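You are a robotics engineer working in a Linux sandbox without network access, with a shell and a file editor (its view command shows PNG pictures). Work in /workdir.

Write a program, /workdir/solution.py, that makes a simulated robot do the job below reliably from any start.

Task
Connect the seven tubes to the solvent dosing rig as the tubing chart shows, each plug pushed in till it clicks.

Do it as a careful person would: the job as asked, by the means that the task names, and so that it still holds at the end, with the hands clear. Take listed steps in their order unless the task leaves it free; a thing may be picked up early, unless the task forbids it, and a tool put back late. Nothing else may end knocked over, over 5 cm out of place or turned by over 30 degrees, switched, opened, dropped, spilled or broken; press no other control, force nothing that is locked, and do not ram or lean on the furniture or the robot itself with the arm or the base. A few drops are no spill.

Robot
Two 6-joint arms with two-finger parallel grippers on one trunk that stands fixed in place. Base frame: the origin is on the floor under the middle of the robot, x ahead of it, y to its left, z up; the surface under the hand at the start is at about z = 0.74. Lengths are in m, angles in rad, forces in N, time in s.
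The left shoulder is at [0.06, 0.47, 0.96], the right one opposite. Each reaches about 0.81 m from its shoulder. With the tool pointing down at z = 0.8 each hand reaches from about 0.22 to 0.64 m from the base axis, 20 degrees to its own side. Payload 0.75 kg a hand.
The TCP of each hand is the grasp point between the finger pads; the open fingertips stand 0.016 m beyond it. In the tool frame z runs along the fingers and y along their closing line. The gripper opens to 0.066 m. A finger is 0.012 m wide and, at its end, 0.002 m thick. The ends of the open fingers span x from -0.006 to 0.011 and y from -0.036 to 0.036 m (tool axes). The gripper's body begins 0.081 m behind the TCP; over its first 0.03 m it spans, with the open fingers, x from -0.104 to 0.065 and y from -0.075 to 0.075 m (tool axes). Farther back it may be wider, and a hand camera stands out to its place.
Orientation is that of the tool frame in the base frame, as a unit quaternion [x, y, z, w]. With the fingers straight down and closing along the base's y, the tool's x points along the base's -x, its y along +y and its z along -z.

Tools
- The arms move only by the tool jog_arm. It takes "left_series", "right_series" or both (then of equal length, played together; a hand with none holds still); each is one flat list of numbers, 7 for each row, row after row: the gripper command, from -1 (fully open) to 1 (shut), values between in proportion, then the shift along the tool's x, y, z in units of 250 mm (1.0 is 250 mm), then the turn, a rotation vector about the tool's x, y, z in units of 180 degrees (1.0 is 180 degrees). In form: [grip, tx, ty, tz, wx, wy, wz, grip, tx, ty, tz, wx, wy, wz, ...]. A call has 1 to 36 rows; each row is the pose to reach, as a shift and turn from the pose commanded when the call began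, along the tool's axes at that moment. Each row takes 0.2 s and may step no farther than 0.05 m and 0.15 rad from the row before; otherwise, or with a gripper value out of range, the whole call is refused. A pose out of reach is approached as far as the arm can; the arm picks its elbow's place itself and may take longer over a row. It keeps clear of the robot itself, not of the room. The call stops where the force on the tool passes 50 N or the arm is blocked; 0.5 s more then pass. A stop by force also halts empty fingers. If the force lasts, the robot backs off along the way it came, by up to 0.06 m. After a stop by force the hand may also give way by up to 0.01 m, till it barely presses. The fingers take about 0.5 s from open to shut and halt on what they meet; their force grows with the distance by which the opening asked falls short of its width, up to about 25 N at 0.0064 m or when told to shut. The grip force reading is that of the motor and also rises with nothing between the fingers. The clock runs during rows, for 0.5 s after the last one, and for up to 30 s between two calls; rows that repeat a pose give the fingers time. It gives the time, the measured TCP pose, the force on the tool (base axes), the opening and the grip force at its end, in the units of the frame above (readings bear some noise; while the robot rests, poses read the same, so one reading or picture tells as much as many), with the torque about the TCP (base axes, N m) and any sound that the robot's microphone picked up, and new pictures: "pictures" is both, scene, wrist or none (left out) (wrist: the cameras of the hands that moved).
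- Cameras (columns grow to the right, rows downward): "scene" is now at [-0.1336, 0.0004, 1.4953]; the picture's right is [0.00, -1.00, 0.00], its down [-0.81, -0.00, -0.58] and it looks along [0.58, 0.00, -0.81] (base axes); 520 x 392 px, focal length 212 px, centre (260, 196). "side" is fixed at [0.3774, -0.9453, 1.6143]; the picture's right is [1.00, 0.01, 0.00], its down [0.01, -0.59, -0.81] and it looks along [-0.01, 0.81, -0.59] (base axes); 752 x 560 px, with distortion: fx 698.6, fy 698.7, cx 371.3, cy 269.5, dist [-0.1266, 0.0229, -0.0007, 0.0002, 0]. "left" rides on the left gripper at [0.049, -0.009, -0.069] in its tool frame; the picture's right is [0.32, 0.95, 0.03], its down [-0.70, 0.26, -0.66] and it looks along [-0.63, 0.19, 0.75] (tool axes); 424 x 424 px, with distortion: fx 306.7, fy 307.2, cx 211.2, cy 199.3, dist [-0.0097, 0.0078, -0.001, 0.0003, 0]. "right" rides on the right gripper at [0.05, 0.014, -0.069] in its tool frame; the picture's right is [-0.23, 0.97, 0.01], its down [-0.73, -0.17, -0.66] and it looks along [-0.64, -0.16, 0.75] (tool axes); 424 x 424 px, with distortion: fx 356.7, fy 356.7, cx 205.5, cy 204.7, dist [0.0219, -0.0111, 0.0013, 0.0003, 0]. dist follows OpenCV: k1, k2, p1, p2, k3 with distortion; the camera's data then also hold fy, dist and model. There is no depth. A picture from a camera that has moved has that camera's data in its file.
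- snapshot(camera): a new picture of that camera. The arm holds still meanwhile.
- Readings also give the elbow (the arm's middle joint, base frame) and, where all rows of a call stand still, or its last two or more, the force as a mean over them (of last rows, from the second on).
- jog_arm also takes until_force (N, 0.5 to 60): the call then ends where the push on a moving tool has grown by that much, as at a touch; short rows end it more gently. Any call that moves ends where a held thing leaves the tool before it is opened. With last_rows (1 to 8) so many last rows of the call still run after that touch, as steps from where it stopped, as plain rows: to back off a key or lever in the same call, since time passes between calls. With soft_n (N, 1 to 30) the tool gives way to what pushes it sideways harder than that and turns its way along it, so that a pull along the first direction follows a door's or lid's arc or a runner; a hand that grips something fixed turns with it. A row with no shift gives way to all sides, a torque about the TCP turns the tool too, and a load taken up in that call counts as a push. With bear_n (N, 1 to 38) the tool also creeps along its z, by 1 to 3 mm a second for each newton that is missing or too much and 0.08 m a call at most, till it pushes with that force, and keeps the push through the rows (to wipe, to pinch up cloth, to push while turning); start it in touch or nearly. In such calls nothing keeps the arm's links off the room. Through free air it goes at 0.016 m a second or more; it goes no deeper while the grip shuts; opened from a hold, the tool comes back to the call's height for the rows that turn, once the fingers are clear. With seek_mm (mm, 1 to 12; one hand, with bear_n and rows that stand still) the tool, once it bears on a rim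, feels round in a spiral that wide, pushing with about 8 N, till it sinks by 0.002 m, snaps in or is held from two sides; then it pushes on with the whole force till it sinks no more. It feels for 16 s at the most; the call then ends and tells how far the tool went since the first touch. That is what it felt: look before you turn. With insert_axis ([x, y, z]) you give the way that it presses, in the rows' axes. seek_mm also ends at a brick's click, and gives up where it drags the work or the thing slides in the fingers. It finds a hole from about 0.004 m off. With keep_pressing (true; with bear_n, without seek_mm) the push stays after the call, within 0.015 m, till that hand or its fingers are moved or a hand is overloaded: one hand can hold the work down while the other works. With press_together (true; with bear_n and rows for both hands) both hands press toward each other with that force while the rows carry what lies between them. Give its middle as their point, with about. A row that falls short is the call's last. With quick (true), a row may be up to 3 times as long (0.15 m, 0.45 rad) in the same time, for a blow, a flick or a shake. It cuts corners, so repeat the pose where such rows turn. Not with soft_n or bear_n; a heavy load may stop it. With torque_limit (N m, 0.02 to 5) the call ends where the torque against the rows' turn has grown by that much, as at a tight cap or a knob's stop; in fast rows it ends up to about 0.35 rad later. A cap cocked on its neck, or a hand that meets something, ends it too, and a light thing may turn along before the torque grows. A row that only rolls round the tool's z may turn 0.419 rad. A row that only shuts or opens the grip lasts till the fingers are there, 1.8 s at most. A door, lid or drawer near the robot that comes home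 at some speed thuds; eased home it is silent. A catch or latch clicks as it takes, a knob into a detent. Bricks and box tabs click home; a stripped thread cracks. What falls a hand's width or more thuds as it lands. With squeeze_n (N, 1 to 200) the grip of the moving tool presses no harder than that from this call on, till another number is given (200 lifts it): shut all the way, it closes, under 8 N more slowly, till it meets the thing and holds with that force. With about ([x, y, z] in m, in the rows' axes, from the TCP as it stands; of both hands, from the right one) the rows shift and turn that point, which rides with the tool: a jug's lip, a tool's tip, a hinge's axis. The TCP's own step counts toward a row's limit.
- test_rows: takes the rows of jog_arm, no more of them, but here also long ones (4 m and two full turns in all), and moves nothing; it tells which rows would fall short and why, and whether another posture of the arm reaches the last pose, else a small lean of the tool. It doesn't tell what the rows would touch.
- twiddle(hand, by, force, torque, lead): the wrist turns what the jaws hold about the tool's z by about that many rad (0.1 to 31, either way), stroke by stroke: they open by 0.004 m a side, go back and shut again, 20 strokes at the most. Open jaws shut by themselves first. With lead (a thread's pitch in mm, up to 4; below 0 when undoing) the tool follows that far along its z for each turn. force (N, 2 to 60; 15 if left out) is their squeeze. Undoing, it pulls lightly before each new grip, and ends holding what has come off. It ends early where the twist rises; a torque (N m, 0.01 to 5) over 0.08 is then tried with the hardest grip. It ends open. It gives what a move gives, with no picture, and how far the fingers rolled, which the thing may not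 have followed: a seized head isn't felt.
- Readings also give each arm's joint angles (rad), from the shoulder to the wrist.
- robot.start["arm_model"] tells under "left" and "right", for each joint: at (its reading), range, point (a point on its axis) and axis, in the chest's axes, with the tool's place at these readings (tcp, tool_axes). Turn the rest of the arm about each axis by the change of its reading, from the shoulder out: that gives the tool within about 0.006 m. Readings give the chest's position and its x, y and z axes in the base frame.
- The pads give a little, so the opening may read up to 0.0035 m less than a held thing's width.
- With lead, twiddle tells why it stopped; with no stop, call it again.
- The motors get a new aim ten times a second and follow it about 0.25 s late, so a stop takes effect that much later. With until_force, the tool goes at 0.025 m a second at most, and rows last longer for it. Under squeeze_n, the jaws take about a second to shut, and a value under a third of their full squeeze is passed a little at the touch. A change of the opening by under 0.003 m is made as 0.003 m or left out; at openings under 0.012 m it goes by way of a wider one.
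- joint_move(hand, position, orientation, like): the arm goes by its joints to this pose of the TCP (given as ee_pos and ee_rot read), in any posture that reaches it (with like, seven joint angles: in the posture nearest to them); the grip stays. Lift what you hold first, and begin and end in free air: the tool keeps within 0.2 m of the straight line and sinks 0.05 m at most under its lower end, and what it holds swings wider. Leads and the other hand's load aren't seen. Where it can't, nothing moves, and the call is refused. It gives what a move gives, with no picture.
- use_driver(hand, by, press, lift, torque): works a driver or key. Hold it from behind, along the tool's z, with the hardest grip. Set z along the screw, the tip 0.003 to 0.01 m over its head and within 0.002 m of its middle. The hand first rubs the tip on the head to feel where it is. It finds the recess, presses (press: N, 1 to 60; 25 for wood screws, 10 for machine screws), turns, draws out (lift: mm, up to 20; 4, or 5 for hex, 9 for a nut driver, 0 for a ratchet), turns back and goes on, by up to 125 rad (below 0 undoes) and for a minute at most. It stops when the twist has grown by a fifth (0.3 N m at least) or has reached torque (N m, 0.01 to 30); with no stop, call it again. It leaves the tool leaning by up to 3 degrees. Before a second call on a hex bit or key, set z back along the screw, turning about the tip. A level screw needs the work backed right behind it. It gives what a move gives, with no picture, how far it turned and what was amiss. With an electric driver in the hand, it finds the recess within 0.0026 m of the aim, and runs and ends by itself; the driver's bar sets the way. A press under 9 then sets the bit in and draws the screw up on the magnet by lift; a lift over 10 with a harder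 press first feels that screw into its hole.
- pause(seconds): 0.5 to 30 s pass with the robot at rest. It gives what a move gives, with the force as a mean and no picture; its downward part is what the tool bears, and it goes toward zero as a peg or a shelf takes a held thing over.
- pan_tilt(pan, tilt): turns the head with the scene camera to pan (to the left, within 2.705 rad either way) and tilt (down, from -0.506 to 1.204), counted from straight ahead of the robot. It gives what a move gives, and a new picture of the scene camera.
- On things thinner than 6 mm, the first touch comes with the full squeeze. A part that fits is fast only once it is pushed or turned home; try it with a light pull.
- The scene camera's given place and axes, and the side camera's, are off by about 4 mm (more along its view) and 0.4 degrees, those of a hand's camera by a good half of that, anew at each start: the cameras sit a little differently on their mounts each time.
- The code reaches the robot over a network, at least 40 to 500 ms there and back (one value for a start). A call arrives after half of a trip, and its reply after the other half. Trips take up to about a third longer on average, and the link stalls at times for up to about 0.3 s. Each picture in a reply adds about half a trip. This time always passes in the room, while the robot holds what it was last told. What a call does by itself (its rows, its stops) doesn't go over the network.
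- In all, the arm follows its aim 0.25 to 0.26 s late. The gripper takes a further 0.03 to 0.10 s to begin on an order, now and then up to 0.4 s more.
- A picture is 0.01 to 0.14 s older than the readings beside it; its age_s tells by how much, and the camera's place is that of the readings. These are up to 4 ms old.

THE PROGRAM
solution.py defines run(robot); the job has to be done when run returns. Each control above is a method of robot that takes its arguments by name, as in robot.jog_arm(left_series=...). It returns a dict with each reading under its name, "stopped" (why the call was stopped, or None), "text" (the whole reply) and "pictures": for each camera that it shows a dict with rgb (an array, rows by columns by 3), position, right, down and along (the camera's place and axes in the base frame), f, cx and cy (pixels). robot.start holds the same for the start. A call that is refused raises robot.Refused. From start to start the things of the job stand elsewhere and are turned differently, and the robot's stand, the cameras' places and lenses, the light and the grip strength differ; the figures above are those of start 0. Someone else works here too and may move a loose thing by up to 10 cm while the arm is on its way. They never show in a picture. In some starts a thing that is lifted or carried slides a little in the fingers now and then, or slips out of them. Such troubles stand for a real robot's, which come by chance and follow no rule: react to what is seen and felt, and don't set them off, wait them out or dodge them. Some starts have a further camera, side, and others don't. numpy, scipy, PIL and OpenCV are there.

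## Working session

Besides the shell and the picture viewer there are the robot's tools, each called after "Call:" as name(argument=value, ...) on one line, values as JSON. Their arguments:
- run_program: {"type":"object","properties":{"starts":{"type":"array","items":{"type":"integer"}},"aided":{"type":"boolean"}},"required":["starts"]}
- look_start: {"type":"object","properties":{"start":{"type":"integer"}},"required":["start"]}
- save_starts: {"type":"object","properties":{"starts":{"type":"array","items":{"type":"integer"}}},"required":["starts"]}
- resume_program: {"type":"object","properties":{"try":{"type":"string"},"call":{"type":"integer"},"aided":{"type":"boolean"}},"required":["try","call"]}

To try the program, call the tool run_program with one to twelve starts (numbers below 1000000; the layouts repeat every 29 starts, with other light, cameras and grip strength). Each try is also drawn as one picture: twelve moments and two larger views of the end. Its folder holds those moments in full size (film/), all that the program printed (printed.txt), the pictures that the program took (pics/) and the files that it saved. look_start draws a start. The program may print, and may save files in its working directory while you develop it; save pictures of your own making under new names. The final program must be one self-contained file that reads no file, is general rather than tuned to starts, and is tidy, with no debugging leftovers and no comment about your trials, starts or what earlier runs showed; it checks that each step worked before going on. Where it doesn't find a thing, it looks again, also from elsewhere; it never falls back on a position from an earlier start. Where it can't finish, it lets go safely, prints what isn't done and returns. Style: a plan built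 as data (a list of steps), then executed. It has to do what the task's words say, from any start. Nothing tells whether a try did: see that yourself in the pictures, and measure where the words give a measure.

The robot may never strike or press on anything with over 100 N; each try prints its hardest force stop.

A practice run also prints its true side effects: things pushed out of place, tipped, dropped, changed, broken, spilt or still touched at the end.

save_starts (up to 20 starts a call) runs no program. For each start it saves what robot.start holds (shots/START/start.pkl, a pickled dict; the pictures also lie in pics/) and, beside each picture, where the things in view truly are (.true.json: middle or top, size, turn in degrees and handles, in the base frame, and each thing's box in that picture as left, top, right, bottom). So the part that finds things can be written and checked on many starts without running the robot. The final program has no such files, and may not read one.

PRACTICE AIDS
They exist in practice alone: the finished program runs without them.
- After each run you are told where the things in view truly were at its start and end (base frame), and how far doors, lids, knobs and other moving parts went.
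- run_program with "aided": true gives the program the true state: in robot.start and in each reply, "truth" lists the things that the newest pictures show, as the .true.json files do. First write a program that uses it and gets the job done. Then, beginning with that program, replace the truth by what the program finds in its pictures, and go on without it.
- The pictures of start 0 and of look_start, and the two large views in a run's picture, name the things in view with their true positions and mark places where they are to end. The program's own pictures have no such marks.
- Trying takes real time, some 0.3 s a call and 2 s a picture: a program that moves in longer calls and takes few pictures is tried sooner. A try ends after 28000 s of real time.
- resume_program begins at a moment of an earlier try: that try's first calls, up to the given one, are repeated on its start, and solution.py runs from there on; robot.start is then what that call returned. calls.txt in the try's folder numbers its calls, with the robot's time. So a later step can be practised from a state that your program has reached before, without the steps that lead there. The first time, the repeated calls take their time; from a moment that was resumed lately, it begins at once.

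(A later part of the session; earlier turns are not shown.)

```bash
cd /workdir; ls; ls dev runs; wc -l dev/*.py solution.py; cat dev/base0.py dev/kin1.py dev/base1.py
```

```text
dev
pics
runs
shots
solution.py
start0
v
dev:
base0.py
base1.py
cal004.pkl
col1.py
fit1.py
fit2.py
fit3.py
kin0.py
kin1.py
mont.py
t.py
wb.py

runs:
003_start0
004_start0
004_start17
004_start4
005_start0
006_start0
007_start0
007_start17
007_start4
008_start0
008_start17
008_start4
   38 dev/base0.py
   49 dev/base1.py
   42 dev/col1.py
   54 dev/fit1.py
   42 dev/fit2.py
   60 dev/fit3.py
   10 dev/kin0.py
   26 dev/kin1.py
   14 dev/mont.py
   74 dev/t.py
    6 dev/wb.py
  168 solution.py
  583 total
import numpy as np, pickle, time
from scipy.spatial.transform import Rotation as Rot
np.set_printoptions(precision=4, suppress=True, linewidth=200)

def tool_rot(yaw, pitch):
    d = np.array([np.cos(yaw), np.sin(yaw), 0.0]); up = np.array([0, 0, 1.0])
    z = d*np.sin(pitch) - up*np.cos(pitch); y = np.cross(up, d)
    return np.column_stack([np.cross(y, z), y, z])

LOG = []
class Arm:
    def __init__(s, robot, h):
        s.r, s.h = robot, h
        s.take(robot.start); s.cp, s.cR = s.p.copy(), s.R.copy(); s.g = -1
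    def take(s, o):
        s.o = o
        s.p = np.array(o[s.h+'_ee_pos']); s.R = Rot.from_quat(o[s.h+'_ee_rot']).as_matrix()
    def rep(s, tag):
        o = s.o
        print(tag, s.h, 't', o['clock'], 'cmd', s.cp, 'err mm', np.round((s.p-s.cp)*1e3, 1), 'deg', np.round(np.degrees(Rot.from_matrix(s.R@s.cR.T).as_rotvec()), 2), 'F', o[s.h+'_wrist_force'], 'gap', o[s.h+'_finger_gap'], o[s.h+'_finger_force'], 'q', o[s.h+'_joint angles'], o['stopped'])
        LOG.append(dict(tag=tag, h=s.h, cp=s.cp.copy(), cR=s.cR.copy(), o=o))
    def go(s, p, R, g=None, step=0.03, pics=None, hold=0, tag='go', **kw):
        if g is not None: s.g = g
        p = np.array(p, float)
        dp = s.cR.T@(p-s.cp); w = Rot.from_matrix(s.cR.T@R).as_rotvec()
        n = max(1, int(np.ceil(max(np.linalg.norm(dp)/step, np.linalg.norm(w)/0.12))))
        rows = []
        for i in list(range(1, n+1))+[n]*hold:
            rows += [s.g]+list(dp*i/n/0.25)+list(w*i/n/np.pi)
        kw[s.h+'_series'] = [float(x) for x in rows]
        if pics: kw['pictures'] = pics
        s.take(s.r.jog_arm(**kw)); s.cp, s.cR = p, R; s.rep(tag); return s.o
    def jm(s, p, R, **kw):
        s.take(s.r.joint_move(hand=s.h, position=[float(x) for x in p], orientation=[float(x) for x in Rot.from_matrix(R).as_quat()], **kw))
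        s.cp, s.cR = np.array(p, float), R; s.rep('jm')
def save():
    pickle.dump(LOG, open('log.pkl', 'wb'))
D = np.radians
class Chain:
    def __init__(s, m, chest):
        j = [i for i, a in enumerate(m['axis']) if any(a)]
        s.j = j
        s.at = np.array(m['at'])[j]; s.lim = np.array(m['range'])[j]
        s.pt = np.array(m['point'])[j] + chest
        s.ax = np.array(m['axis'])[j]; s.ax /= np.linalg.norm(s.ax, axis=1)[:, None]
        s.K = np.array([np.cross(np.eye(3), a) for a in s.ax]); s.K2 = s.K @ s.K
        s.tcp = np.array(m['tcp']) + chest; s.R0 = Rot.from_matrix(np.array(m['tool_axes']).T).as_matrix()
    def fk(s, q, jac=False):
        R = np.eye(3); t = np.zeros(3); A = []; P = []
        for k in range(6):
            a = q[k]-s.at[k]
            Rj = np.eye(3)+np.sin(a)*s.K[k]+(1-np.cos(a))*s.K2[k]
            A.append(R@s.ax[k]); P.append(R@s.pt[k]+t)
            t = t+R@(s.pt[k]-Rj@s.pt[k]); R = R@Rj
        p = R@s.tcp+t
        if jac: return p, R@s.R0, np.r_[np.cross(A, p-np.array(P)).T, np.array(A).T]
        return p, R@s.R0
    def ik(s, p, R, q):
        q = np.array(q, float)
        for _ in range(100):
            p0, R0, Jm = s.fk(q, True); e = np.r_[p-p0, Rot.from_matrix(R@R0.T).as_rotvec()]
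            if abs(e).max() < 1e-6: break
            d = np.linalg.solve(Jm.T@Jm+1e-6*np.eye(6), Jm.T@e); q += d*min(1, 0.15/abs(d).max())
        return q
OUT = open('out.txt', 'w')
def P(*a): print(*a, file=OUT, flush=True)
class Hand:
    def __init__(s, robot, h, off):
        s.r, s.h, s.off = robot, h, np.radians(off)
        s.C = Chain(robot.start['arm_model'][h], [0, 0, .96]); s.take(robot.start); s.u = s.q.copy(); s.g = -1
        s.lo = np.array([-4, 5, -1, -5, -6, -7.])*1e-3; s.hi = np.array([4, 28, 22, 5, 4, 7.])*1e-3
    def take(s, o):
        s.o = o; s.q = np.array(o[s.h+'_joint angles'])[s.C.j]
        s.q = s.C.ik(np.array(o[s.h+'_ee_pos']), s.C.fk(s.q)[1], s.q)
        s.p, s.R = s.C.fk(s.q+s.off)
    def rep(s, tag, p=None, R=None):
        o = s.o; e = ''
        if p is not None: e = f"err {np.round((s.p-p)*1e3,1)} {np.round(np.degrees(Rot.from_matrix(s.R@R.T).as_rotvec()),1)}"
        extra = [l for l in o['text'].split('\n') if not l.startswith(('left', 'right', 'chest', 'head', 'clock'))]
        P(tag, o['clock'], np.round(s.p*1e3, 1), e, 'q-u', np.round((s.q-s.u)*1e3).astype(int), 'F', o[s.h+'_wrist_force'], 'gap', o[s.h+'_finger_gap'], o[s.h+'_finger_force'], o['stopped'] or '', extra or '')
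        LOG.append(dict(tag=tag, h=s.h, o=o, u=s.u.copy(), q=s.q.copy(), p=s.p, R=s.R))
    def run(s, us, pics=None, **kw):
        p0, R0 = s.C.fk(s.u); rows = []
        for u in us:
            p, R = s.C.fk(u); rows += [s.g]+list(R0.T@(p-p0)/0.25)+list(Rot.from_matrix(R0.T@R).as_rotvec()/np.pi)
        kw[s.h+'_series'] = [float(x) for x in rows]
        if pics: kw['pictures'] = pics
        s.take(s.r.jog_arm(**kw)); s.u = us[-1].copy()
    def go(s, p, R, g=None, step=0.03, hold=0, tag='go', **kw):
        if g is not None: s.g = g
        p = np.array(p, float); mid = (s.lo+s.hi)/2
        p0, R0 = s.C.fk(s.u+mid+s.off); w = Rot.from_matrix(R0.T@R).as_rotvec()
        n = max(1, int(np.ceil(max(np.linalg.norm(p-p0)/step, np.linalg.norm(w)/0.12)))); q = s.u+mid+s.off; us = []
        for i in range(1, n+1):
            q = s.C.ik(p0+(p-p0)*i/n, R0@Rot.from_rotvec(w*i/n).as_matrix(), q); us.append(q-s.off-mid)
        s.run(us+us[-1:]*hold, **kw); s.rep(tag, p, R)
    def settle(s, p, R, n=4, pics=None):
        p = np.array(p, float)
        for i in range(n):
            qt = s.C.ik(p, R, s.q+s.off)-s.off; d = qt-s.q; q0 = s.q.copy()
            tol = np.array([.6, .6, 1, 3, 2, 6])*1e-3
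            u = np.where(d > tol, qt-s.lo, np.where(d < -tol, qt-s.hi, s.q-(s.lo+s.hi)/2))
            s.run([u, u], pics=pics if i == n-1 else None); s.rep('  settle', p, R)
            s.lo += np.where(d > tol, s.q-qt, 0); s.hi += np.where(d < -tol, s.q-qt, 0)
    def jm(s, p, R):
        q = s.C.ik(np.array(p), R, s.q+s.off); u = q-s.off-(s.lo+s.hi)/2; pc, Rc = s.C.fk(u)
        s.take(s.r.joint_move(hand=s.h, position=pc.tolist(), orientation=Rot.from_matrix(Rc).as_quat().tolist(), like=np.insert(u, 2, 0).tolist())); s.u = u; s.rep('jm', np.array(p), R)
    def grip(s, g, n=4, **kw):
        s.g = g; s.run([s.u]*n, **kw); s.rep('grip')
def gap(w): return 1-w/0.033
PY = np.array([303, 245, 187, 131, 101, 71, 41, 11, -19, -49, -116.5, -187.5, -245.5, -303.5])*1e-3
UP = np.array([0, 0, 1.])
def hd(a): return np.array([np.cos(a), np.sin(a), 0])
```

View /workdir/start0/pics/000_side.png

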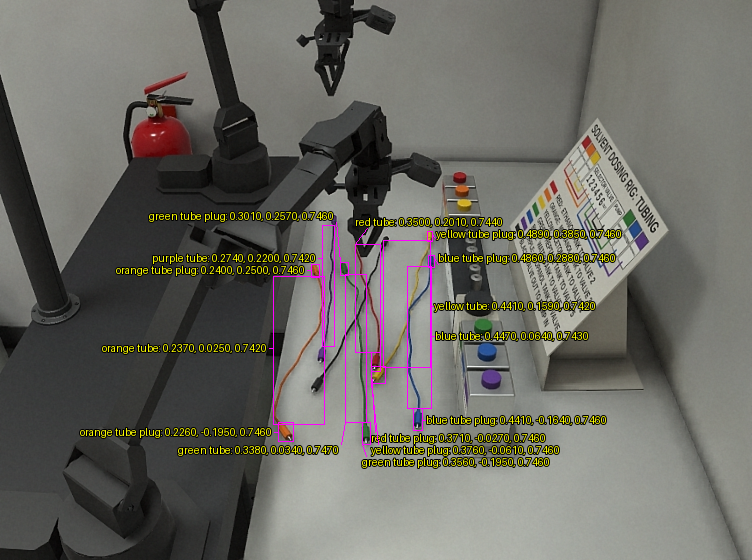

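```bash
cd /workdir; cat dev/fit1.py dev/fit2.py dev/fit3.py dev/wb.py dev/mont.py; sed -n 114,170p solution.py
```

```text
import pickle,numpy as np,cv2,sys
from scipy.spatial.transform import Rotation as Rot
from scipy.optimize import least_squares
sys.path.insert(0,'dev'); from kin0 import *
np.set_printoptions(precision=1,suppress=True,linewidth=200)
def proj(c,R,p,X):
    Y=(X-p)@R; x=Y[:,0]/Y[:,2]; y=Y[:,1]/Y[:,2]; k1,k2,p1,p2,_=c['dist']; r2=x*x+y*y; s=1+k1*r2+k2*r2*r2
    return np.c_[c['f']*(x*s+2*p1*x*y+p2*(r2+2*x*x))+c['cx'],c['fy']*(y*s+p1*(r2+2*y*y)+2*p2*x*y)+c['cy']],Y[:,2]
HUE=dict(red=(-12,12),orange=(14,36),yellow=(38,65),green=(90,160),blue=(195,235),purple=(250,295))
def blob(rgb,col,uv,px):
    hsv=cv2.cvtColor(cv2.GaussianBlur(rgb,(0,0),0.7).astype(np.float32)/255,cv2.COLOR_RGB2HSV)
    lo,hi=HUE[col]; m=(((hsv[...,0]-lo)%360<hi-lo)&(hsv[...,1]>0.33)&(hsv[...,2]>0.15)).astype(np.uint8)
    k=int(px*0.0095)|1
    m=cv2.morphologyEx(m,cv2.MORPH_OPEN,cv2.getStructuringElement(cv2.MORPH_ELLIPSE,(k,k)))
    n,lab,st,ce=cv2.connectedComponentsWithStats(m)
    c=[(np.linalg.norm(ce[i]-uv),i) for i in range(1,n) if 0.5<st[i,4]/(px*px*0.025*0.0135)<1.6]
    if c and min(c)[0]<50: return ce[min(c)[1]]
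def data(s,h):
    L=pickle.load(open(f'runs/004_start{s}/log.pkl','rb'))
    am=L[0]['o']['arm_model'][h]
    T=[t for t in L[0]['o']['truth'] if 'plug' in t['name']]
    D=[]
    for e in L:
        o=e['o']
        if h not in o.get('pictures',{}) or h+'_ee_pos' not in o: continue
        c=o['pictures'][h]; X=[];U=[]; Rc=np.c_[c['right'],c['down'],c['along']]
        for t in T:
            uv,z=proj(c,Rc,c['position'],np.array([t['centre']]))
            if z[0]>0.05 and uv.min()>10 and uv.max()<414 and z[0]<0.55:
                b=blob(c['rgb'],t['name'].split()[0],uv[0],c['f']/z[0])
                if b is not None and b.min()>15 and b.max()<409: X.append(t['centre']);U.append(b)
        if len(X): D.append((o,c,Rc,np.array(X),np.array(U)))
    return am,D
if __name__=='__main__':
  for s in [0,4,17]:
    for h in ['left','right']:
        am,D=data(s,h)
        print(s,h,[len(d[3]) for d in D])
        def res(x,mode):
            r=[]
            for o,c,Rc,X,U in D:
                p=np.array(o[h+'_ee_pos']); R=Rot.from_quat(o[h+'_ee_rot']).as_matrix()
                cR=R.T@Rc; cp=R.T@(c['position']-p)
                if mode>=1:
                    q=np.array(o[h+'_joint angles'])[J]
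                    p0,R0=fk(am,q); p1,R1=fk(am,q+np.radians(x[6:12]))
                    p=p+p1-p0; R=R1@np.linalg.inv(R0)@R
                if mode>=2: p=p+x[12:15]*1e-3
                p=p+R@x[3:6]*1e-3; R=R@Rot.from_rotvec(np.radians(x[:3])).as_matrix()
                r.append((proj(c,R@cR,p+R@cp,X)[0]-U).ravel())
            return np.concatenate(r+[x*0.1])
        for mode,n in ((0,6),(1,12),(2,15)):
            f=least_squares(res,np.zeros(n),args=(mode,),loss='soft_l1')
            print('  mode',mode,'raw',np.median(abs(res(np.zeros(n),mode))).round(1),'med',np.median(abs(f.fun[:-n])).round(2),'p90',np.percentile(abs(f.fun[:-n]),90).round(2),f.x[:3],f.x[3:6],f.x[6:12],f.x[12:])
import sys; sys.path.insert(0,'dev')
from fit1 import *
np.set_printoptions(precision=4,suppress=True,linewidth=200)
def campose(am,h,o,x):
    c=o['pictures'][h]; Rc=np.c_[c['right'],c['down'],c['along']]
    p=np.array(o[h+'_ee_pos']); R=Rot.from_quat(o[h+'_ee_rot']).as_matrix()
    cR=R.T@Rc; cp=R.T@(c['position']-p)
    q=np.array(o[h+'_joint angles'])[J]
    p0,R0=fk(am,q); p1,R1=fk(am,q+np.radians(x[:6]))
    p=p+p1-p0; R=R1@np.linalg.inv(R0)@R
    return R@Rot.from_rotvec(np.radians(x[6:9])).as_matrix()@cR,p+R@(cp+x[9:12]*1e-3)
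if __name__=='__main__':
  out={}
  for s in [0,4,17]:
    for h in ['left','right']:
        am,D=data(s,h)
        def res(x):
            r=[]
            for o,c,Rc,X,U in D:
                r.append((proj(c,*campose(am,h,o,x),X)[0]-U).ravel())
            return np.concatenate(r+[x/np.array([1,1,1,3,3,3,.25,.25,.25,2,2,2])])
        f=least_squares(res,np.zeros(12),loss='soft_l1'); out[s,h]=f.x
        print(s,h,np.round(f.x,2),np.median(abs(f.fun)))
  pickle.dump(out,open('dev/cal004.pkl','wb'))
  # plane sweep
  ims=[]
  for s in [0,4,17]:
    L=pickle.load(open(f'runs/004_start{s}/log.pkl','rb')); V=[]
    for e in L:
        h=e.get('h'); o=e['o']
        if h and h in o.get('pictures',{}) and abs(o['pictures'][h]['along'][1])<0.7 and o['pictures'][h]['along'][0]>0.3:
            V.append((o['pictures'][h],)+campose(L[0]['o']['arm_model'][h],h,o,out[s,h]))
    def rect(x0,k,res):
        Y,Z=np.meshgrid(np.arange(0.55,-0.3,-res),np.arange(0.89,0.72,-res)); X=np.c_[(x0+k*(Y.ravel()-0.1)),Y.ravel(),Z.ravel()]; S=[]
        for c,R,p in V:
            uv,z=proj(c,R,p,X); uv[z<0.03]=-1; uv=uv.reshape(Y.shape+(2,)).astype(np.float32)
            im=cv2.remap(c['rgb'],uv,None,cv2.INTER_LINEAR).astype(float); im[im.max(-1)<45]=np.nan; S.append(im/np.nanmedian(im,axis=(0,1)))
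        return np.array(S)
    import warnings; warnings.simplefilter('ignore')
    best=min((np.nanmean(np.nanstd(rect(x0,k,0.003)[:,12:42],axis=0)),x0,k) for x0 in np.arange(0.51,0.61,0.004) for k in np.arange(-0.06,0.061,0.02))
    print(s,best); ims.append(np.nan_to_num(np.nanmedian(rect(best[1],best[2],0.0005),axis=0)*140).clip(0,255).astype(np.uint8))
  cv2.imwrite('v/a.png',np.vstack(ims)[...,::-1])
import sys; sys.path.insert(0,'dev')
from fit2 import *
from wb import wb
COL=['red','orange','yellow','green','blue','purple']; TK=[0,1,2,11,12,13]
Y0=0.302-np.r_[0,np.cumsum([57.5,57.5,56,30,30,30,30,30,30,67.5,71,57.5,57.5])]/1000
def pts(r,shape):
    P=np.r_[np.c_[np.zeros(14),Y0,np.zeros(14)],np.c_[np.zeros(6),Y0[TK],np.full(6,.058)]]+shape
    return r[:3]+r[4]*P@Rot.from_rotvec([0,0,r[3]]).as_matrix().T
def feat(c,R,p,X,i,yaw,w):
    res=0.0004; a=np.arange(-w,w+1e-9,res); A,B=np.meshgrid(a,a); ey=np.array([-np.sin(yaw),np.cos(yaw),0])
    G=X-A.reshape(-1,1)*ey-B.reshape(-1,1)*[0,0,1]; uv,z=proj(c,R,p,G)
    d=(X-p)/np.linalg.norm(X-p)
    if z.min()<0.03 or z.max()>0.45 or d[0]<0.4: return
    im=cv2.remap(wb(c['rgb']),uv.reshape(A.shape+(2,)).astype(np.float32),None,cv2.INTER_LINEAR); g=im.mean(-1)
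    if i<14:
        m=g<0.68*np.percentile(g,70); want=(6,6)
    else:
        hsv=cv2.cvtColor(im,cv2.COLOR_RGB2HSV); lo,hi=HUE[COL[i-14]]; ch=hsv[...,1]*hsv[...,2]; m=((hsv[...,0]-lo)%360<hi-lo)&(ch>0.1)
        if m.sum()<100: return
        m&=ch>0.5*np.median(ch[m]); want=(47,25)
    n,lab,st,ce=cv2.connectedComponentsWithStats(m.astype(np.uint8)); C=[]
    for k in range(1,n):
        ww,hh=st[k,2:4]*res*1e3
        if abs(ww-want[0])<(2 if i<14 else 4) and abs(hh-want[1])<(2.5 if i<14 else 4) and st[k,4]>0.65*st[k,2]*st[k,3] and st[k,:2].min()>0: C.append((np.linalg.norm(ce[k]-len(a)/2),k))
    if C:
        k=min(C)[1]; u=ce[k]*res-w
        return proj(c,R,p,(X-u[0]*ey-[0,0,u[1]])[None])[0][0],np.r_[st[k,2:4]*res*1e3,np.sqrt(st[k,4]*4/np.pi)*res*1e3]
cal=pickle.load(open('dev/cal004.pkl','rb'))
rig={0:[.514,.116,.785,0,1.04],4:[.574,.112,.773,-.06,1],17:[.568,.151,.785,.04,1.048]}
S=[0,4,17]; HH=['left','right']; PL={};V={};AM={}
for s in S:
    L=pickle.load(open(f'runs/004_start{s}/log.pkl','rb'))
    if s==0: L+=pickle.load(open(f'runs/003_start0/log.pkl','rb'))
    for h in HH:
        AM[s,h],PL[s,h]=data(s,h); V[s,h]=[e['o'] for e in L if e.get('h')==h and h in e['o'].get('pictures',{})]
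x=np.r_[np.concatenate([np.r_[rig[s],cal[s,'left'],cal[s,'right']] for s in S]),np.zeros(60)]
for it in range(3):
    OB={}; SZ=[]
    for n,s in enumerate(S):
        xs=x[29*n:29*n+29]; P=pts(xs[:5],x[87:].reshape(20,3)*1e-3)
        for m,h in enumerate(HH):
            OB[s,h]=[]
            for o in V[s,h]:
                R,p=campose(AM[s,h],h,o,xs[5+12*m:17+12*m]); F=[(i,feat(o['pictures'][h],R,p,P[i],i,xs[3],0.014 if i<14 else 0.04)) for i in range(20)]; F=[f for f in F if f[1]]
                SZ+=[np.r_[i,f[1]/xs[4]] for i,f in F]
                if F: OB[s,h].append((o,[f[0] for f in F],np.array([f[1][0] for f in F])))
    cache={}
    def res(x,show=False):
        r=[x[87:]/5,[(x[29+4]-1)*1000]]
        for n,s in enumerate(S):
            xs=x[29*n:29*n+29]; P=pts(xs[:5],x[87:].reshape(20,3)*1e-3)
            for m,h in enumerate(HH):
                xa=xs[5+12*m:17+12*m]; key=(s,h,xa.tobytes())
                if key not in cache: cache[key]=([campose(AM[s,h],h,o,xa) for o,I,U in OB[s,h]],np.concatenate([0.4*(proj(c,*campose(AM[s,h],h,o,xa),X)[0]-U).ravel() for o,c,Rc,X,U in PL[s,h]]))
                rr=[(proj(o['pictures'][h],*ps,P[I])[0]-U) for (o,I,U),ps in zip(OB[s,h],cache[key][0])]
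                if show: print(s,h,xs[:5],np.round(xa,2)); print('    ',[(len(a),*np.round(a.mean(0),1).tolist(),round(float(a.std(0).mean()),1)) for a in rr])
                r+=[a.ravel() for a in rr]+[cache[key][1],xa/np.array([1,1,1,3,3,3,.25,.25,.25,2,2,2])]
        return np.concatenate(r)
    x=least_squares(res,x,loss='soft_l1',x_scale='jac',max_nfev=25).x
res(x,True); print(np.round(pts(np.array([0,0,0,0,1.]),x[87:].reshape(20,3)*1e-3).T*1e3,1)); SZ=np.array(SZ); print(np.median(SZ[SZ[:,0]<14],0),np.median(SZ[SZ[:,0]>=14],0))
import json,pickle,numpy as np,cv2,collections,sys
def wb(rgb):
    f=rgb.astype(np.float32); p=cv2.blur(f,(3,3))[::3,::3].reshape(-1,3)
    p=p[(p.max(1)<245)&(p.min(1)>70)]
    g=np.median(p/p.mean(1,keepdims=True),axis=0)
    return f/g/255
import sys
from PIL import Image, ImageDraw
def mont(files, out, cols=4, size=424, rot=True):
    rows=(len(files)+cols-1)//cols
    W=Image.new('RGB',(cols*size,rows*size))
    for i,f in enumerate(files):
        im=Image.open(f).convert('RGB')
        if rot and im.width==im.height: im=im.rotate(180)
        k=size/max(im.size); im=im.resize((int(im.width*k),int(im.height*k)),Image.BICUBIC)
        ImageDraw.Draw(im).text((4,4),f.split('/')[-1],fill='yellow')
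        W.paste(im,((i%cols)*size,(i//cols)*size))
    W.save(out)
if __name__=='__main__':
    mont(sys.argv[4:],sys.argv[1],int(sys.argv[2]),int(sys.argv[3]))
CFG = {0.2853: ([1.22, 0.3, -0.33, -3.37, 0.11, -2.29], [0.5139, 0.1182, 0.7846, -0.0159, 1.0383]),
       4: ([-0.03, 0.57, -0.84, -0.59, 1.45, 0.09], [0.5718, 0.1122, 0.7734, -0.0706, 1.0001]),
       17: ([-0.59, 0.64, -1.07, -0.55, 3.04, -0.53], [0.5676, 0.1521, 0.7856, 0.0442, 1.0445])}
K = np.array([90, 265, 227, 60, 100, 36.])
B = np.array([4.5, 13, 11, 5, 5, 8])*1e-3
def run(robot):
    G = lambda o: [t for t in o['truth'] if t['name'] == 'green tube plug' and t['centre'][1] > 0.1][0]
    g = G(robot.start); c = np.array(g['centre']); yaw = D(g['yaw']+90)
    off, rig = CFG[{0.301: 0.2853, 0.389: 4, 0.353: 17}[c[0]]]
    L = Hand(robot, 'left', off); R = Hand(robot, 'right', np.zeros(6))
    ry = rig[3]; port = lambda i: np.array(rig[:3])+rig[4]*PY[i]*hd(ry+np.pi/2)
    def tip():
        g = G(L.o); b = D(g['tilt']-90)
        return np.array(g['centre'])+0.0207*rig[4]*(hd(ry)*np.cos(b)+UP*np.sin(b))
    def tr(): g = G(L.o); P('      truth', np.round((tip()-port(7))*1e3, 1), g['tilt'], L.o.get('left_mean force'), np.round((g['centre']-L.p)*1e3))
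    try:
        th = D(30)
        R.jm([0.35, -0.3, 0.95], tool_rot(0, 0))
        Rg = tool_rot(yaw, th); pg = c-0.001*hd(yaw)+0.0117*UP
        L.jm(pg+0.08*UP, Rg)
        L.go(pg+0.02*UP, Rg, g=gap(0.026)); L.settle(pg-0.002*UP, Rg, 1)
        L.grip(1)
        L.go(pg+0.06*UP, Rg)
        Ri = tool_rot(ry, th); d = hd(ry); e = hd(ry+np.pi/2); touch = port(7)-(0.0215+0.0068)*d+0.0122*UP
        L.go(touch-0.03*d+0.01*UP, Ri, pics='wrist'); touch0 = touch = L.p+port(7)-tip()
        lag = (L.lo+L.hi)/2
        for k, (mode, dy, dz) in enumerate([('w', 0, 0), ('w', 2, 0), ('w', 0, 2), ('s', 0, 2), ('s', 2, 0), ('w', -1.5, -1.5), ('s', -1.5, -1.5), ('w', 2.5, -2.5), ('s', 2.5, -2.5)]):
            P('== offset', mode, dy, dz)
            t = touch+np.array([0, dy, dz])*1e-3
            ik = lambda a: L.C.ik(t+a*d, Ri, L.q+L.off)-L.off
            sg = np.sign(ik(0)-ik(-0.01))
            for i in range(2):
                u = ik(-0.003)-lag; back = u-sg*np.maximum(abs(ik(-0.02)-ik(-0.004)), np.array([12, 32, 30, 14, 14, 18])*1e-3)
                L.run([back, back, (back+u)/2, u], pics='wrist' if i else None); lag = L.q-L.u
            L.rep(' pre', t, Ri); tr()
            Jm = L.C.fk(L.q, True)[2]; W = Jm[:3].T/K[:, None]
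            if mode == 's':
                L.run([L.u]*3, bear_n=8, seek_mm=5, insert_axis=(L.C.fk(L.u)[1].T@d).tolist(), pics='wrist'); L.u = L.q.copy(); L.rep(' seek', t, Ri); tr()
            else:
                us = [ik(min(0.003, -0.003+0.001*i))-lag+W@(d*max(0, (i-6)*0.3)+3.0*e*np.cos(i*np.pi/2)+4.5*UP*np.sin(i*np.pi/2)) for i in range(1, 17)]
                us += [ik(0.003)-lag+W@d*4]*3
                L.run(us, pics='wrist'); L.rep(' wig', t, Ri); tr()
            for f0, f1 in ((4, 12), (12, 18), (18, 24), (24, 30)):
                q = L.C.ik(L.p+0.002*d, Ri, L.q+L.off)-L.off
                us = [q-lag+W@(d*(f0+(f1-f0)*i/8)+1.5*e*np.cos(i*np.pi/2)+4.5*UP*np.sin(i*np.pi/2)) for i in range(1, 9)]
                L.run(us+[q-lag+W@d*f1]*2, pics='wrist'); L.rep(f' push {f1}', t, Ri); tr()
                if 'snap' in L.o['text'] or (tip()-port(7))@d < 0.0025: break
            u = L.q-lag
            L.run([(L.u+u)/2, u, u])
            if (tip()-port(7))@d > 0.007:
                L.grip(gap(0.018), 2); L.settle(touch0+0.009*d, Ri, 2); L.grip(1)
            L.run([ik(a)-lag-f*W@d for a, f in ((0.0, 3), (-0.005, 8), (-0.015, 12), (-0.03, 6), (-0.03, 0))], pics='wrist'); L.rep(' pull', t, Ri); tr()
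            touch = L.p+port(7)-tip()
    finally:
        save()
```

```bash
cd /workdir; python3 - <<'E'
import pickle,json
s=pickle.load(open('shots/0/start.pkl','rb'))
print(s.keys()); print(json.dumps(s['arm_model'])); 
for k,v in s['pictures'].items(): print(k,{a:b for a,b in v.items() if a!='rgb'})
print(open('shots/0/pics/'+[f for f in __import__('os').listdir('shots/0/pics') if 'scene.true' in f][0]).read()[:1500])
E
python3 dev/mont.py v/a.png 3 520 shots/{0,1,2,3,4,5}/pics/*scene.png
```

```text
dict_keys(['stopped', 'text', 'clock', 'left_ee_pos', 'left_ee_rot', 'left_wrist_force', 'left_wrist_torque', 'left_finger_gap', 'left_finger_force', 'left_joint angles', 'left_elbow', 'right_ee_pos', 'right_ee_rot', 'right_wrist_force', 'right_wrist_torque', 'right_finger_gap', 'right_finger_force', 'right_joint angles', 'right_elbow', 'chest position', 'chest axes', 'head pan, tilt', 'pictures', 'arm_model'])
{"left": {"at": [0.6257, -0.22375, 0.0, 1.54008, -0.0007, 1.84586, 0.62273], "range": [[-3.05433, 3.05433], [-1.81514, 1.22173], [0.0, 0.0], [0.03491, 3.10669], [-3.05433, 3.05433], [-1.8326, 2.19911], [-3.05433, 3.05433]], "point": [[0.06, 0.47, -0.0481], [0.06, 0.47, 0.0], [0.06, 0.47, 0.0], [0.0531, 0.475, 0.3057], [0.21, 0.3616, 0.3561], [0.2885, 0.3049, 0.3813], [0.2868, 0.3063, 0.2765]], "axis": [[0.0, 0.0, -1.0], [0.5856, 0.8106, 0.0], [0.0, 0.0, 0.0], [0.5856, 0.8106, 0.0], [-0.7845, 0.5668, -0.2517], [0.5855, 0.8107, 0.0007], [0.0162, -0.0126, 0.9998]], "slides": [false, false, false, false, false, false, false], "tcp": [0.2853, 0.3074, 0.1816], "tool_axes": [[-0.9999, 0.0019, 0.0154], [0.0021, 0.9999, 0.0125], [-0.0154, 0.0126, -0.9998]]}, "right": {"at": [0.99885, 0.78383, 0.0, 0.5243, 0.00157, 1.85825, 0.99239], "range": [[-3.05433, 3.05433], [-1.81514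, 1.22173], [0.0, 0.0], [0.03491, 3.10669], [-3.05433, 3.05433], [-1.8326, 2.19911], [-3.05433, 3.05433]], "point": [[0.06, -0.47, -0.048], [0.06, -0.47, 0.0], [0.06, -0.47, 0.0], [0.1975, -0.2564, 0.1704], [0.302, -0.094, 0.2223], [0.3543, -0.0128, 0.2483], [0.3528, -0.015, 0.1435]], "axis": [[0.0, 0.0, 1.0], [-0.8408, 0.5413, 0.0], [0.0, 0.0, 0.0], [-0.8408, 0.5413, 0.0], [0.5228, 0.812, 0.2595], [-0.841, 0.541, 0.0015], [-0.0148, -0.0202, -0.9997]], "slides": [false, false, false, false, false, false, false], "tcp": [0.3514, -0.0169, 0.0486], "tool_axes": [[-0.9999, -0.0059, 0.0141], [-0.0062, 0.9998, -0.0201], [-0.014, -0.0202, -0.9997]]}}
scene {'position': array([-1.3360e-01,  4.0000e-04,  1.4953e+00]), 'right': array([ 0.0038, -1.    ,  0.    ]), 'down': array([-0.8139, -0.0031, -0.581 ]), 'along': array([ 0.581 ,  0.0022, -0.8139]), 'f': 211.5, 'cx': 260.0, 'cy': 196.0, 'age_s': 0.03}
right {'position': array([ 0.3028, -0.0019,  1.0779]), 'right': array([ 0.2267,  0.9735, -0.0301]), 'down': array([ 0.7422, -0.1526,  0.6527]), 'along': array([ 0.6307, -0.1703, -0.7571]), 'f': 356.7, 'cx': 205.5, 'cy': 204.7, 'fy': 356.7, 'dist': array([ 0.0219, -0.0111,  0.0013,  0.0003,  0.    ]), 'model': 'radial', 'age_s': 0.035}
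left {'position': array([0.2371, 0.2974, 1.2123]), 'right': array([-0.3192,  0.9476, -0.0123]), 'down': array([0.7141, 0.249 , 0.6542]), 'along': array([ 0.623 ,  0.2   , -0.7562]), 'f': 306.7, 'cx': 211.2, 'cy': 199.3, 'fy': 307.2, 'dist': array([-0.0097,  0.0078, -0.001 ,  0.0003,  0.    ]), 'model': 'radial', 'age_s': 0.038}
side {'position': array([ 0.3774, -0.9453,  1.6143]), 'right': array([0.9999, 0.013 , 0.    ]), 'down': array([ 0.0076, -0.5857, -0.8105]), 'along': array([-0.0105,  0.8104, -0.5858]), 'f': 698.6, 'cx': 371.3, 'cy': 269.5, 'fy': 698.7, 'dist': array([-0.1266,  0.0229, -0.0007,  0.0002,  0.    ]), 'model': 'radial', 'age_s': 0.026}
{"time_s": 0.0, "things": [{"name": "red tube", "centre": [0.35, 0.201, 0.744], "corners": [[0.333, 0.408, 0.746], [0.374, -0.008, 0.746], [0.374, -0.008, 0.746], [0.333, 0.408, 0.746]], "top_z": 0.747, "box": [161, 201, 260, 213]}, {"name": "red tube plug", "centre": [0.343, 0.425, 0.746], "size": [0.014, 0.014, 0.043], "yaw": -30.0, "tilt": 90, "foot_top_z": [0.737, 0.755]}, {"name": "red tube plug", "centre": [0.371, -0.027, 0.746], "size": [0.014, 0.014, 0.043], "yaw": -8.0, "tilt": 90, "foot_top_z": [0.737, 0.755]}, {"name": "orange tube", "centre": [0.237, 0.025, 0.742], "corners": [[0.215, -0.179, 0.746], [0.215, -0.179, 0.746], [0.246, 0.232, 0.746], [0.246, 0.232, 0.746]], "top_z": 0.746, "box": [200, 225, 271, 235]}, {"name": "orange tube plug", "centre": [0.24, 0.25, 0.746], "size": [0.014, 0.014, 0.043], "yaw": 17.0, "tilt": 90, "foot_top_z": [0.737, 0.755], "box": [189, 228, 200, 233]}, {"name": "orange tube plug", "centre": [0.226, -0.195, 0.746], "size": [0.014, 0.014, 0.043], "yaw": 34.0, "tilt": 90, "foot_top_z": [0.737, 0.755]}, {"name": "yellow tube", "centre": [0.441, 0.159, 0.742], "corners": [[0.384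, -0.044, 0.746], [0.384, -0.044, 0.746], [0.488, 0.366, 0.746], [0.488, 0.366, 0.746]], "top_z": 0.746, "box": [180, 181, 268, 200]}, {"name": "yellow tube plug", "centre": [0.489, 0.385, 0.746], "size": [0.014, 0.014, 0.043], "yaw": -4.0, "tilt": 90, "foot_top_z": [0.737, 0.755]}, {"name": "yellow tube plug", "centre": [0.376, -0.061, 0.746], "size": [0.014,
```

View /workdir/v/a.png

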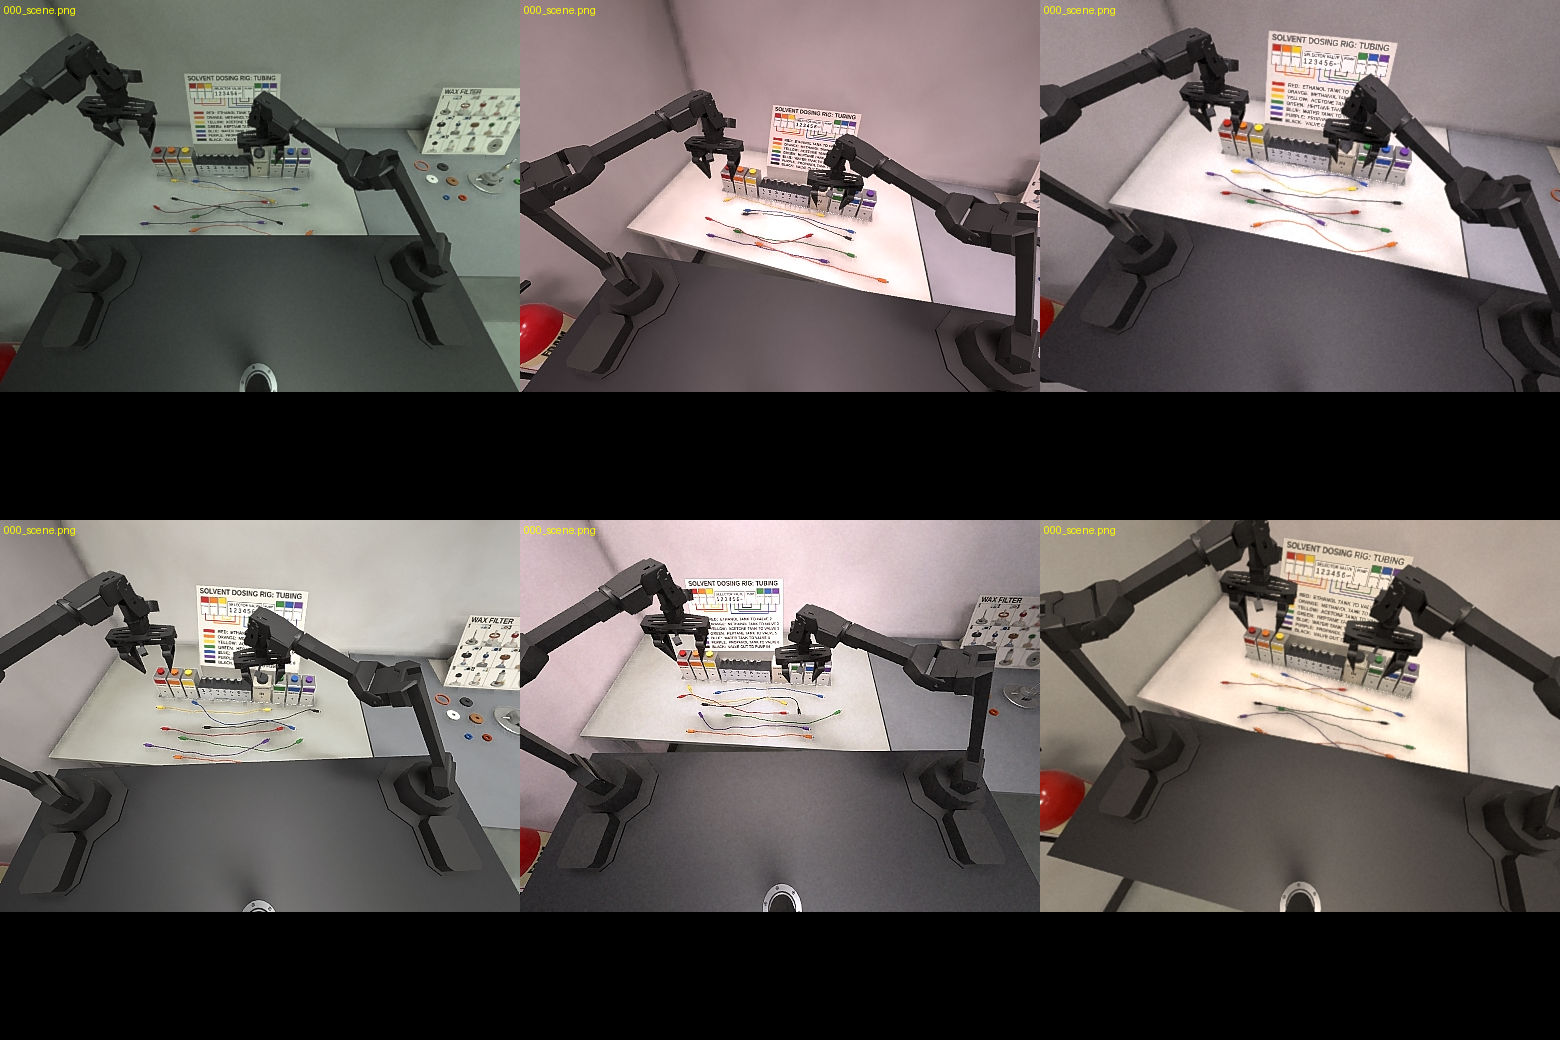

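```bash
cd /workdir; ls runs/004_start17/pics | tr '\n' ' '; python3 dev/mont.py v/b.png 4 400 $(ls runs/004_start17/pics/*{left,right}.png | head -16)
```

```text
000_left.json 000_left.png 000_right.json 000_right.png 000_scene.json 000_scene.png 000_side.json 000_side.png 002_left.json 002_left.png 003_left.json 003_left.png 005_left.json 005_left.png 006_left.json 006_left.png 007_left.json 007_left.png 009_left.json 009_left.png 010_left.json 010_left.png 011_left.json 011_left.png 013_left.json 013_left.png 014_left.json 014_left.png 015_left.json 015_left.png 017_left.json 017_left.png 018_left.json 018_left.png 020_left.json 020_left.png 021_left.json 021_left.png 022_left.json 022_left.png 024_left.json 024_left.png 025_left.json 025_left.png 028_right.json 028_right.png 029_right.json 029_right.png 030_right.json 030_right.png 032_right.json 032_right.png 033_right.json 033_right.png 034_right.json 034_right.png 036_right.json 036_right.png 037_right.json 037_right.png 038_right.json 038_right.png 040_right.json 040_right.png 041_right.json 041_right.png 042_right.json 042_right.png 044_right.json 044_right.png 045_right.json 045_right.png 047_right.json 047_right.png 048_right.json 048_right.png 049_right.json 049_right.png 051_right.json 051_right.png 056_right.json 056_right.png 059_right.json 059_right.png 063_right.json 063_right.png 
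```

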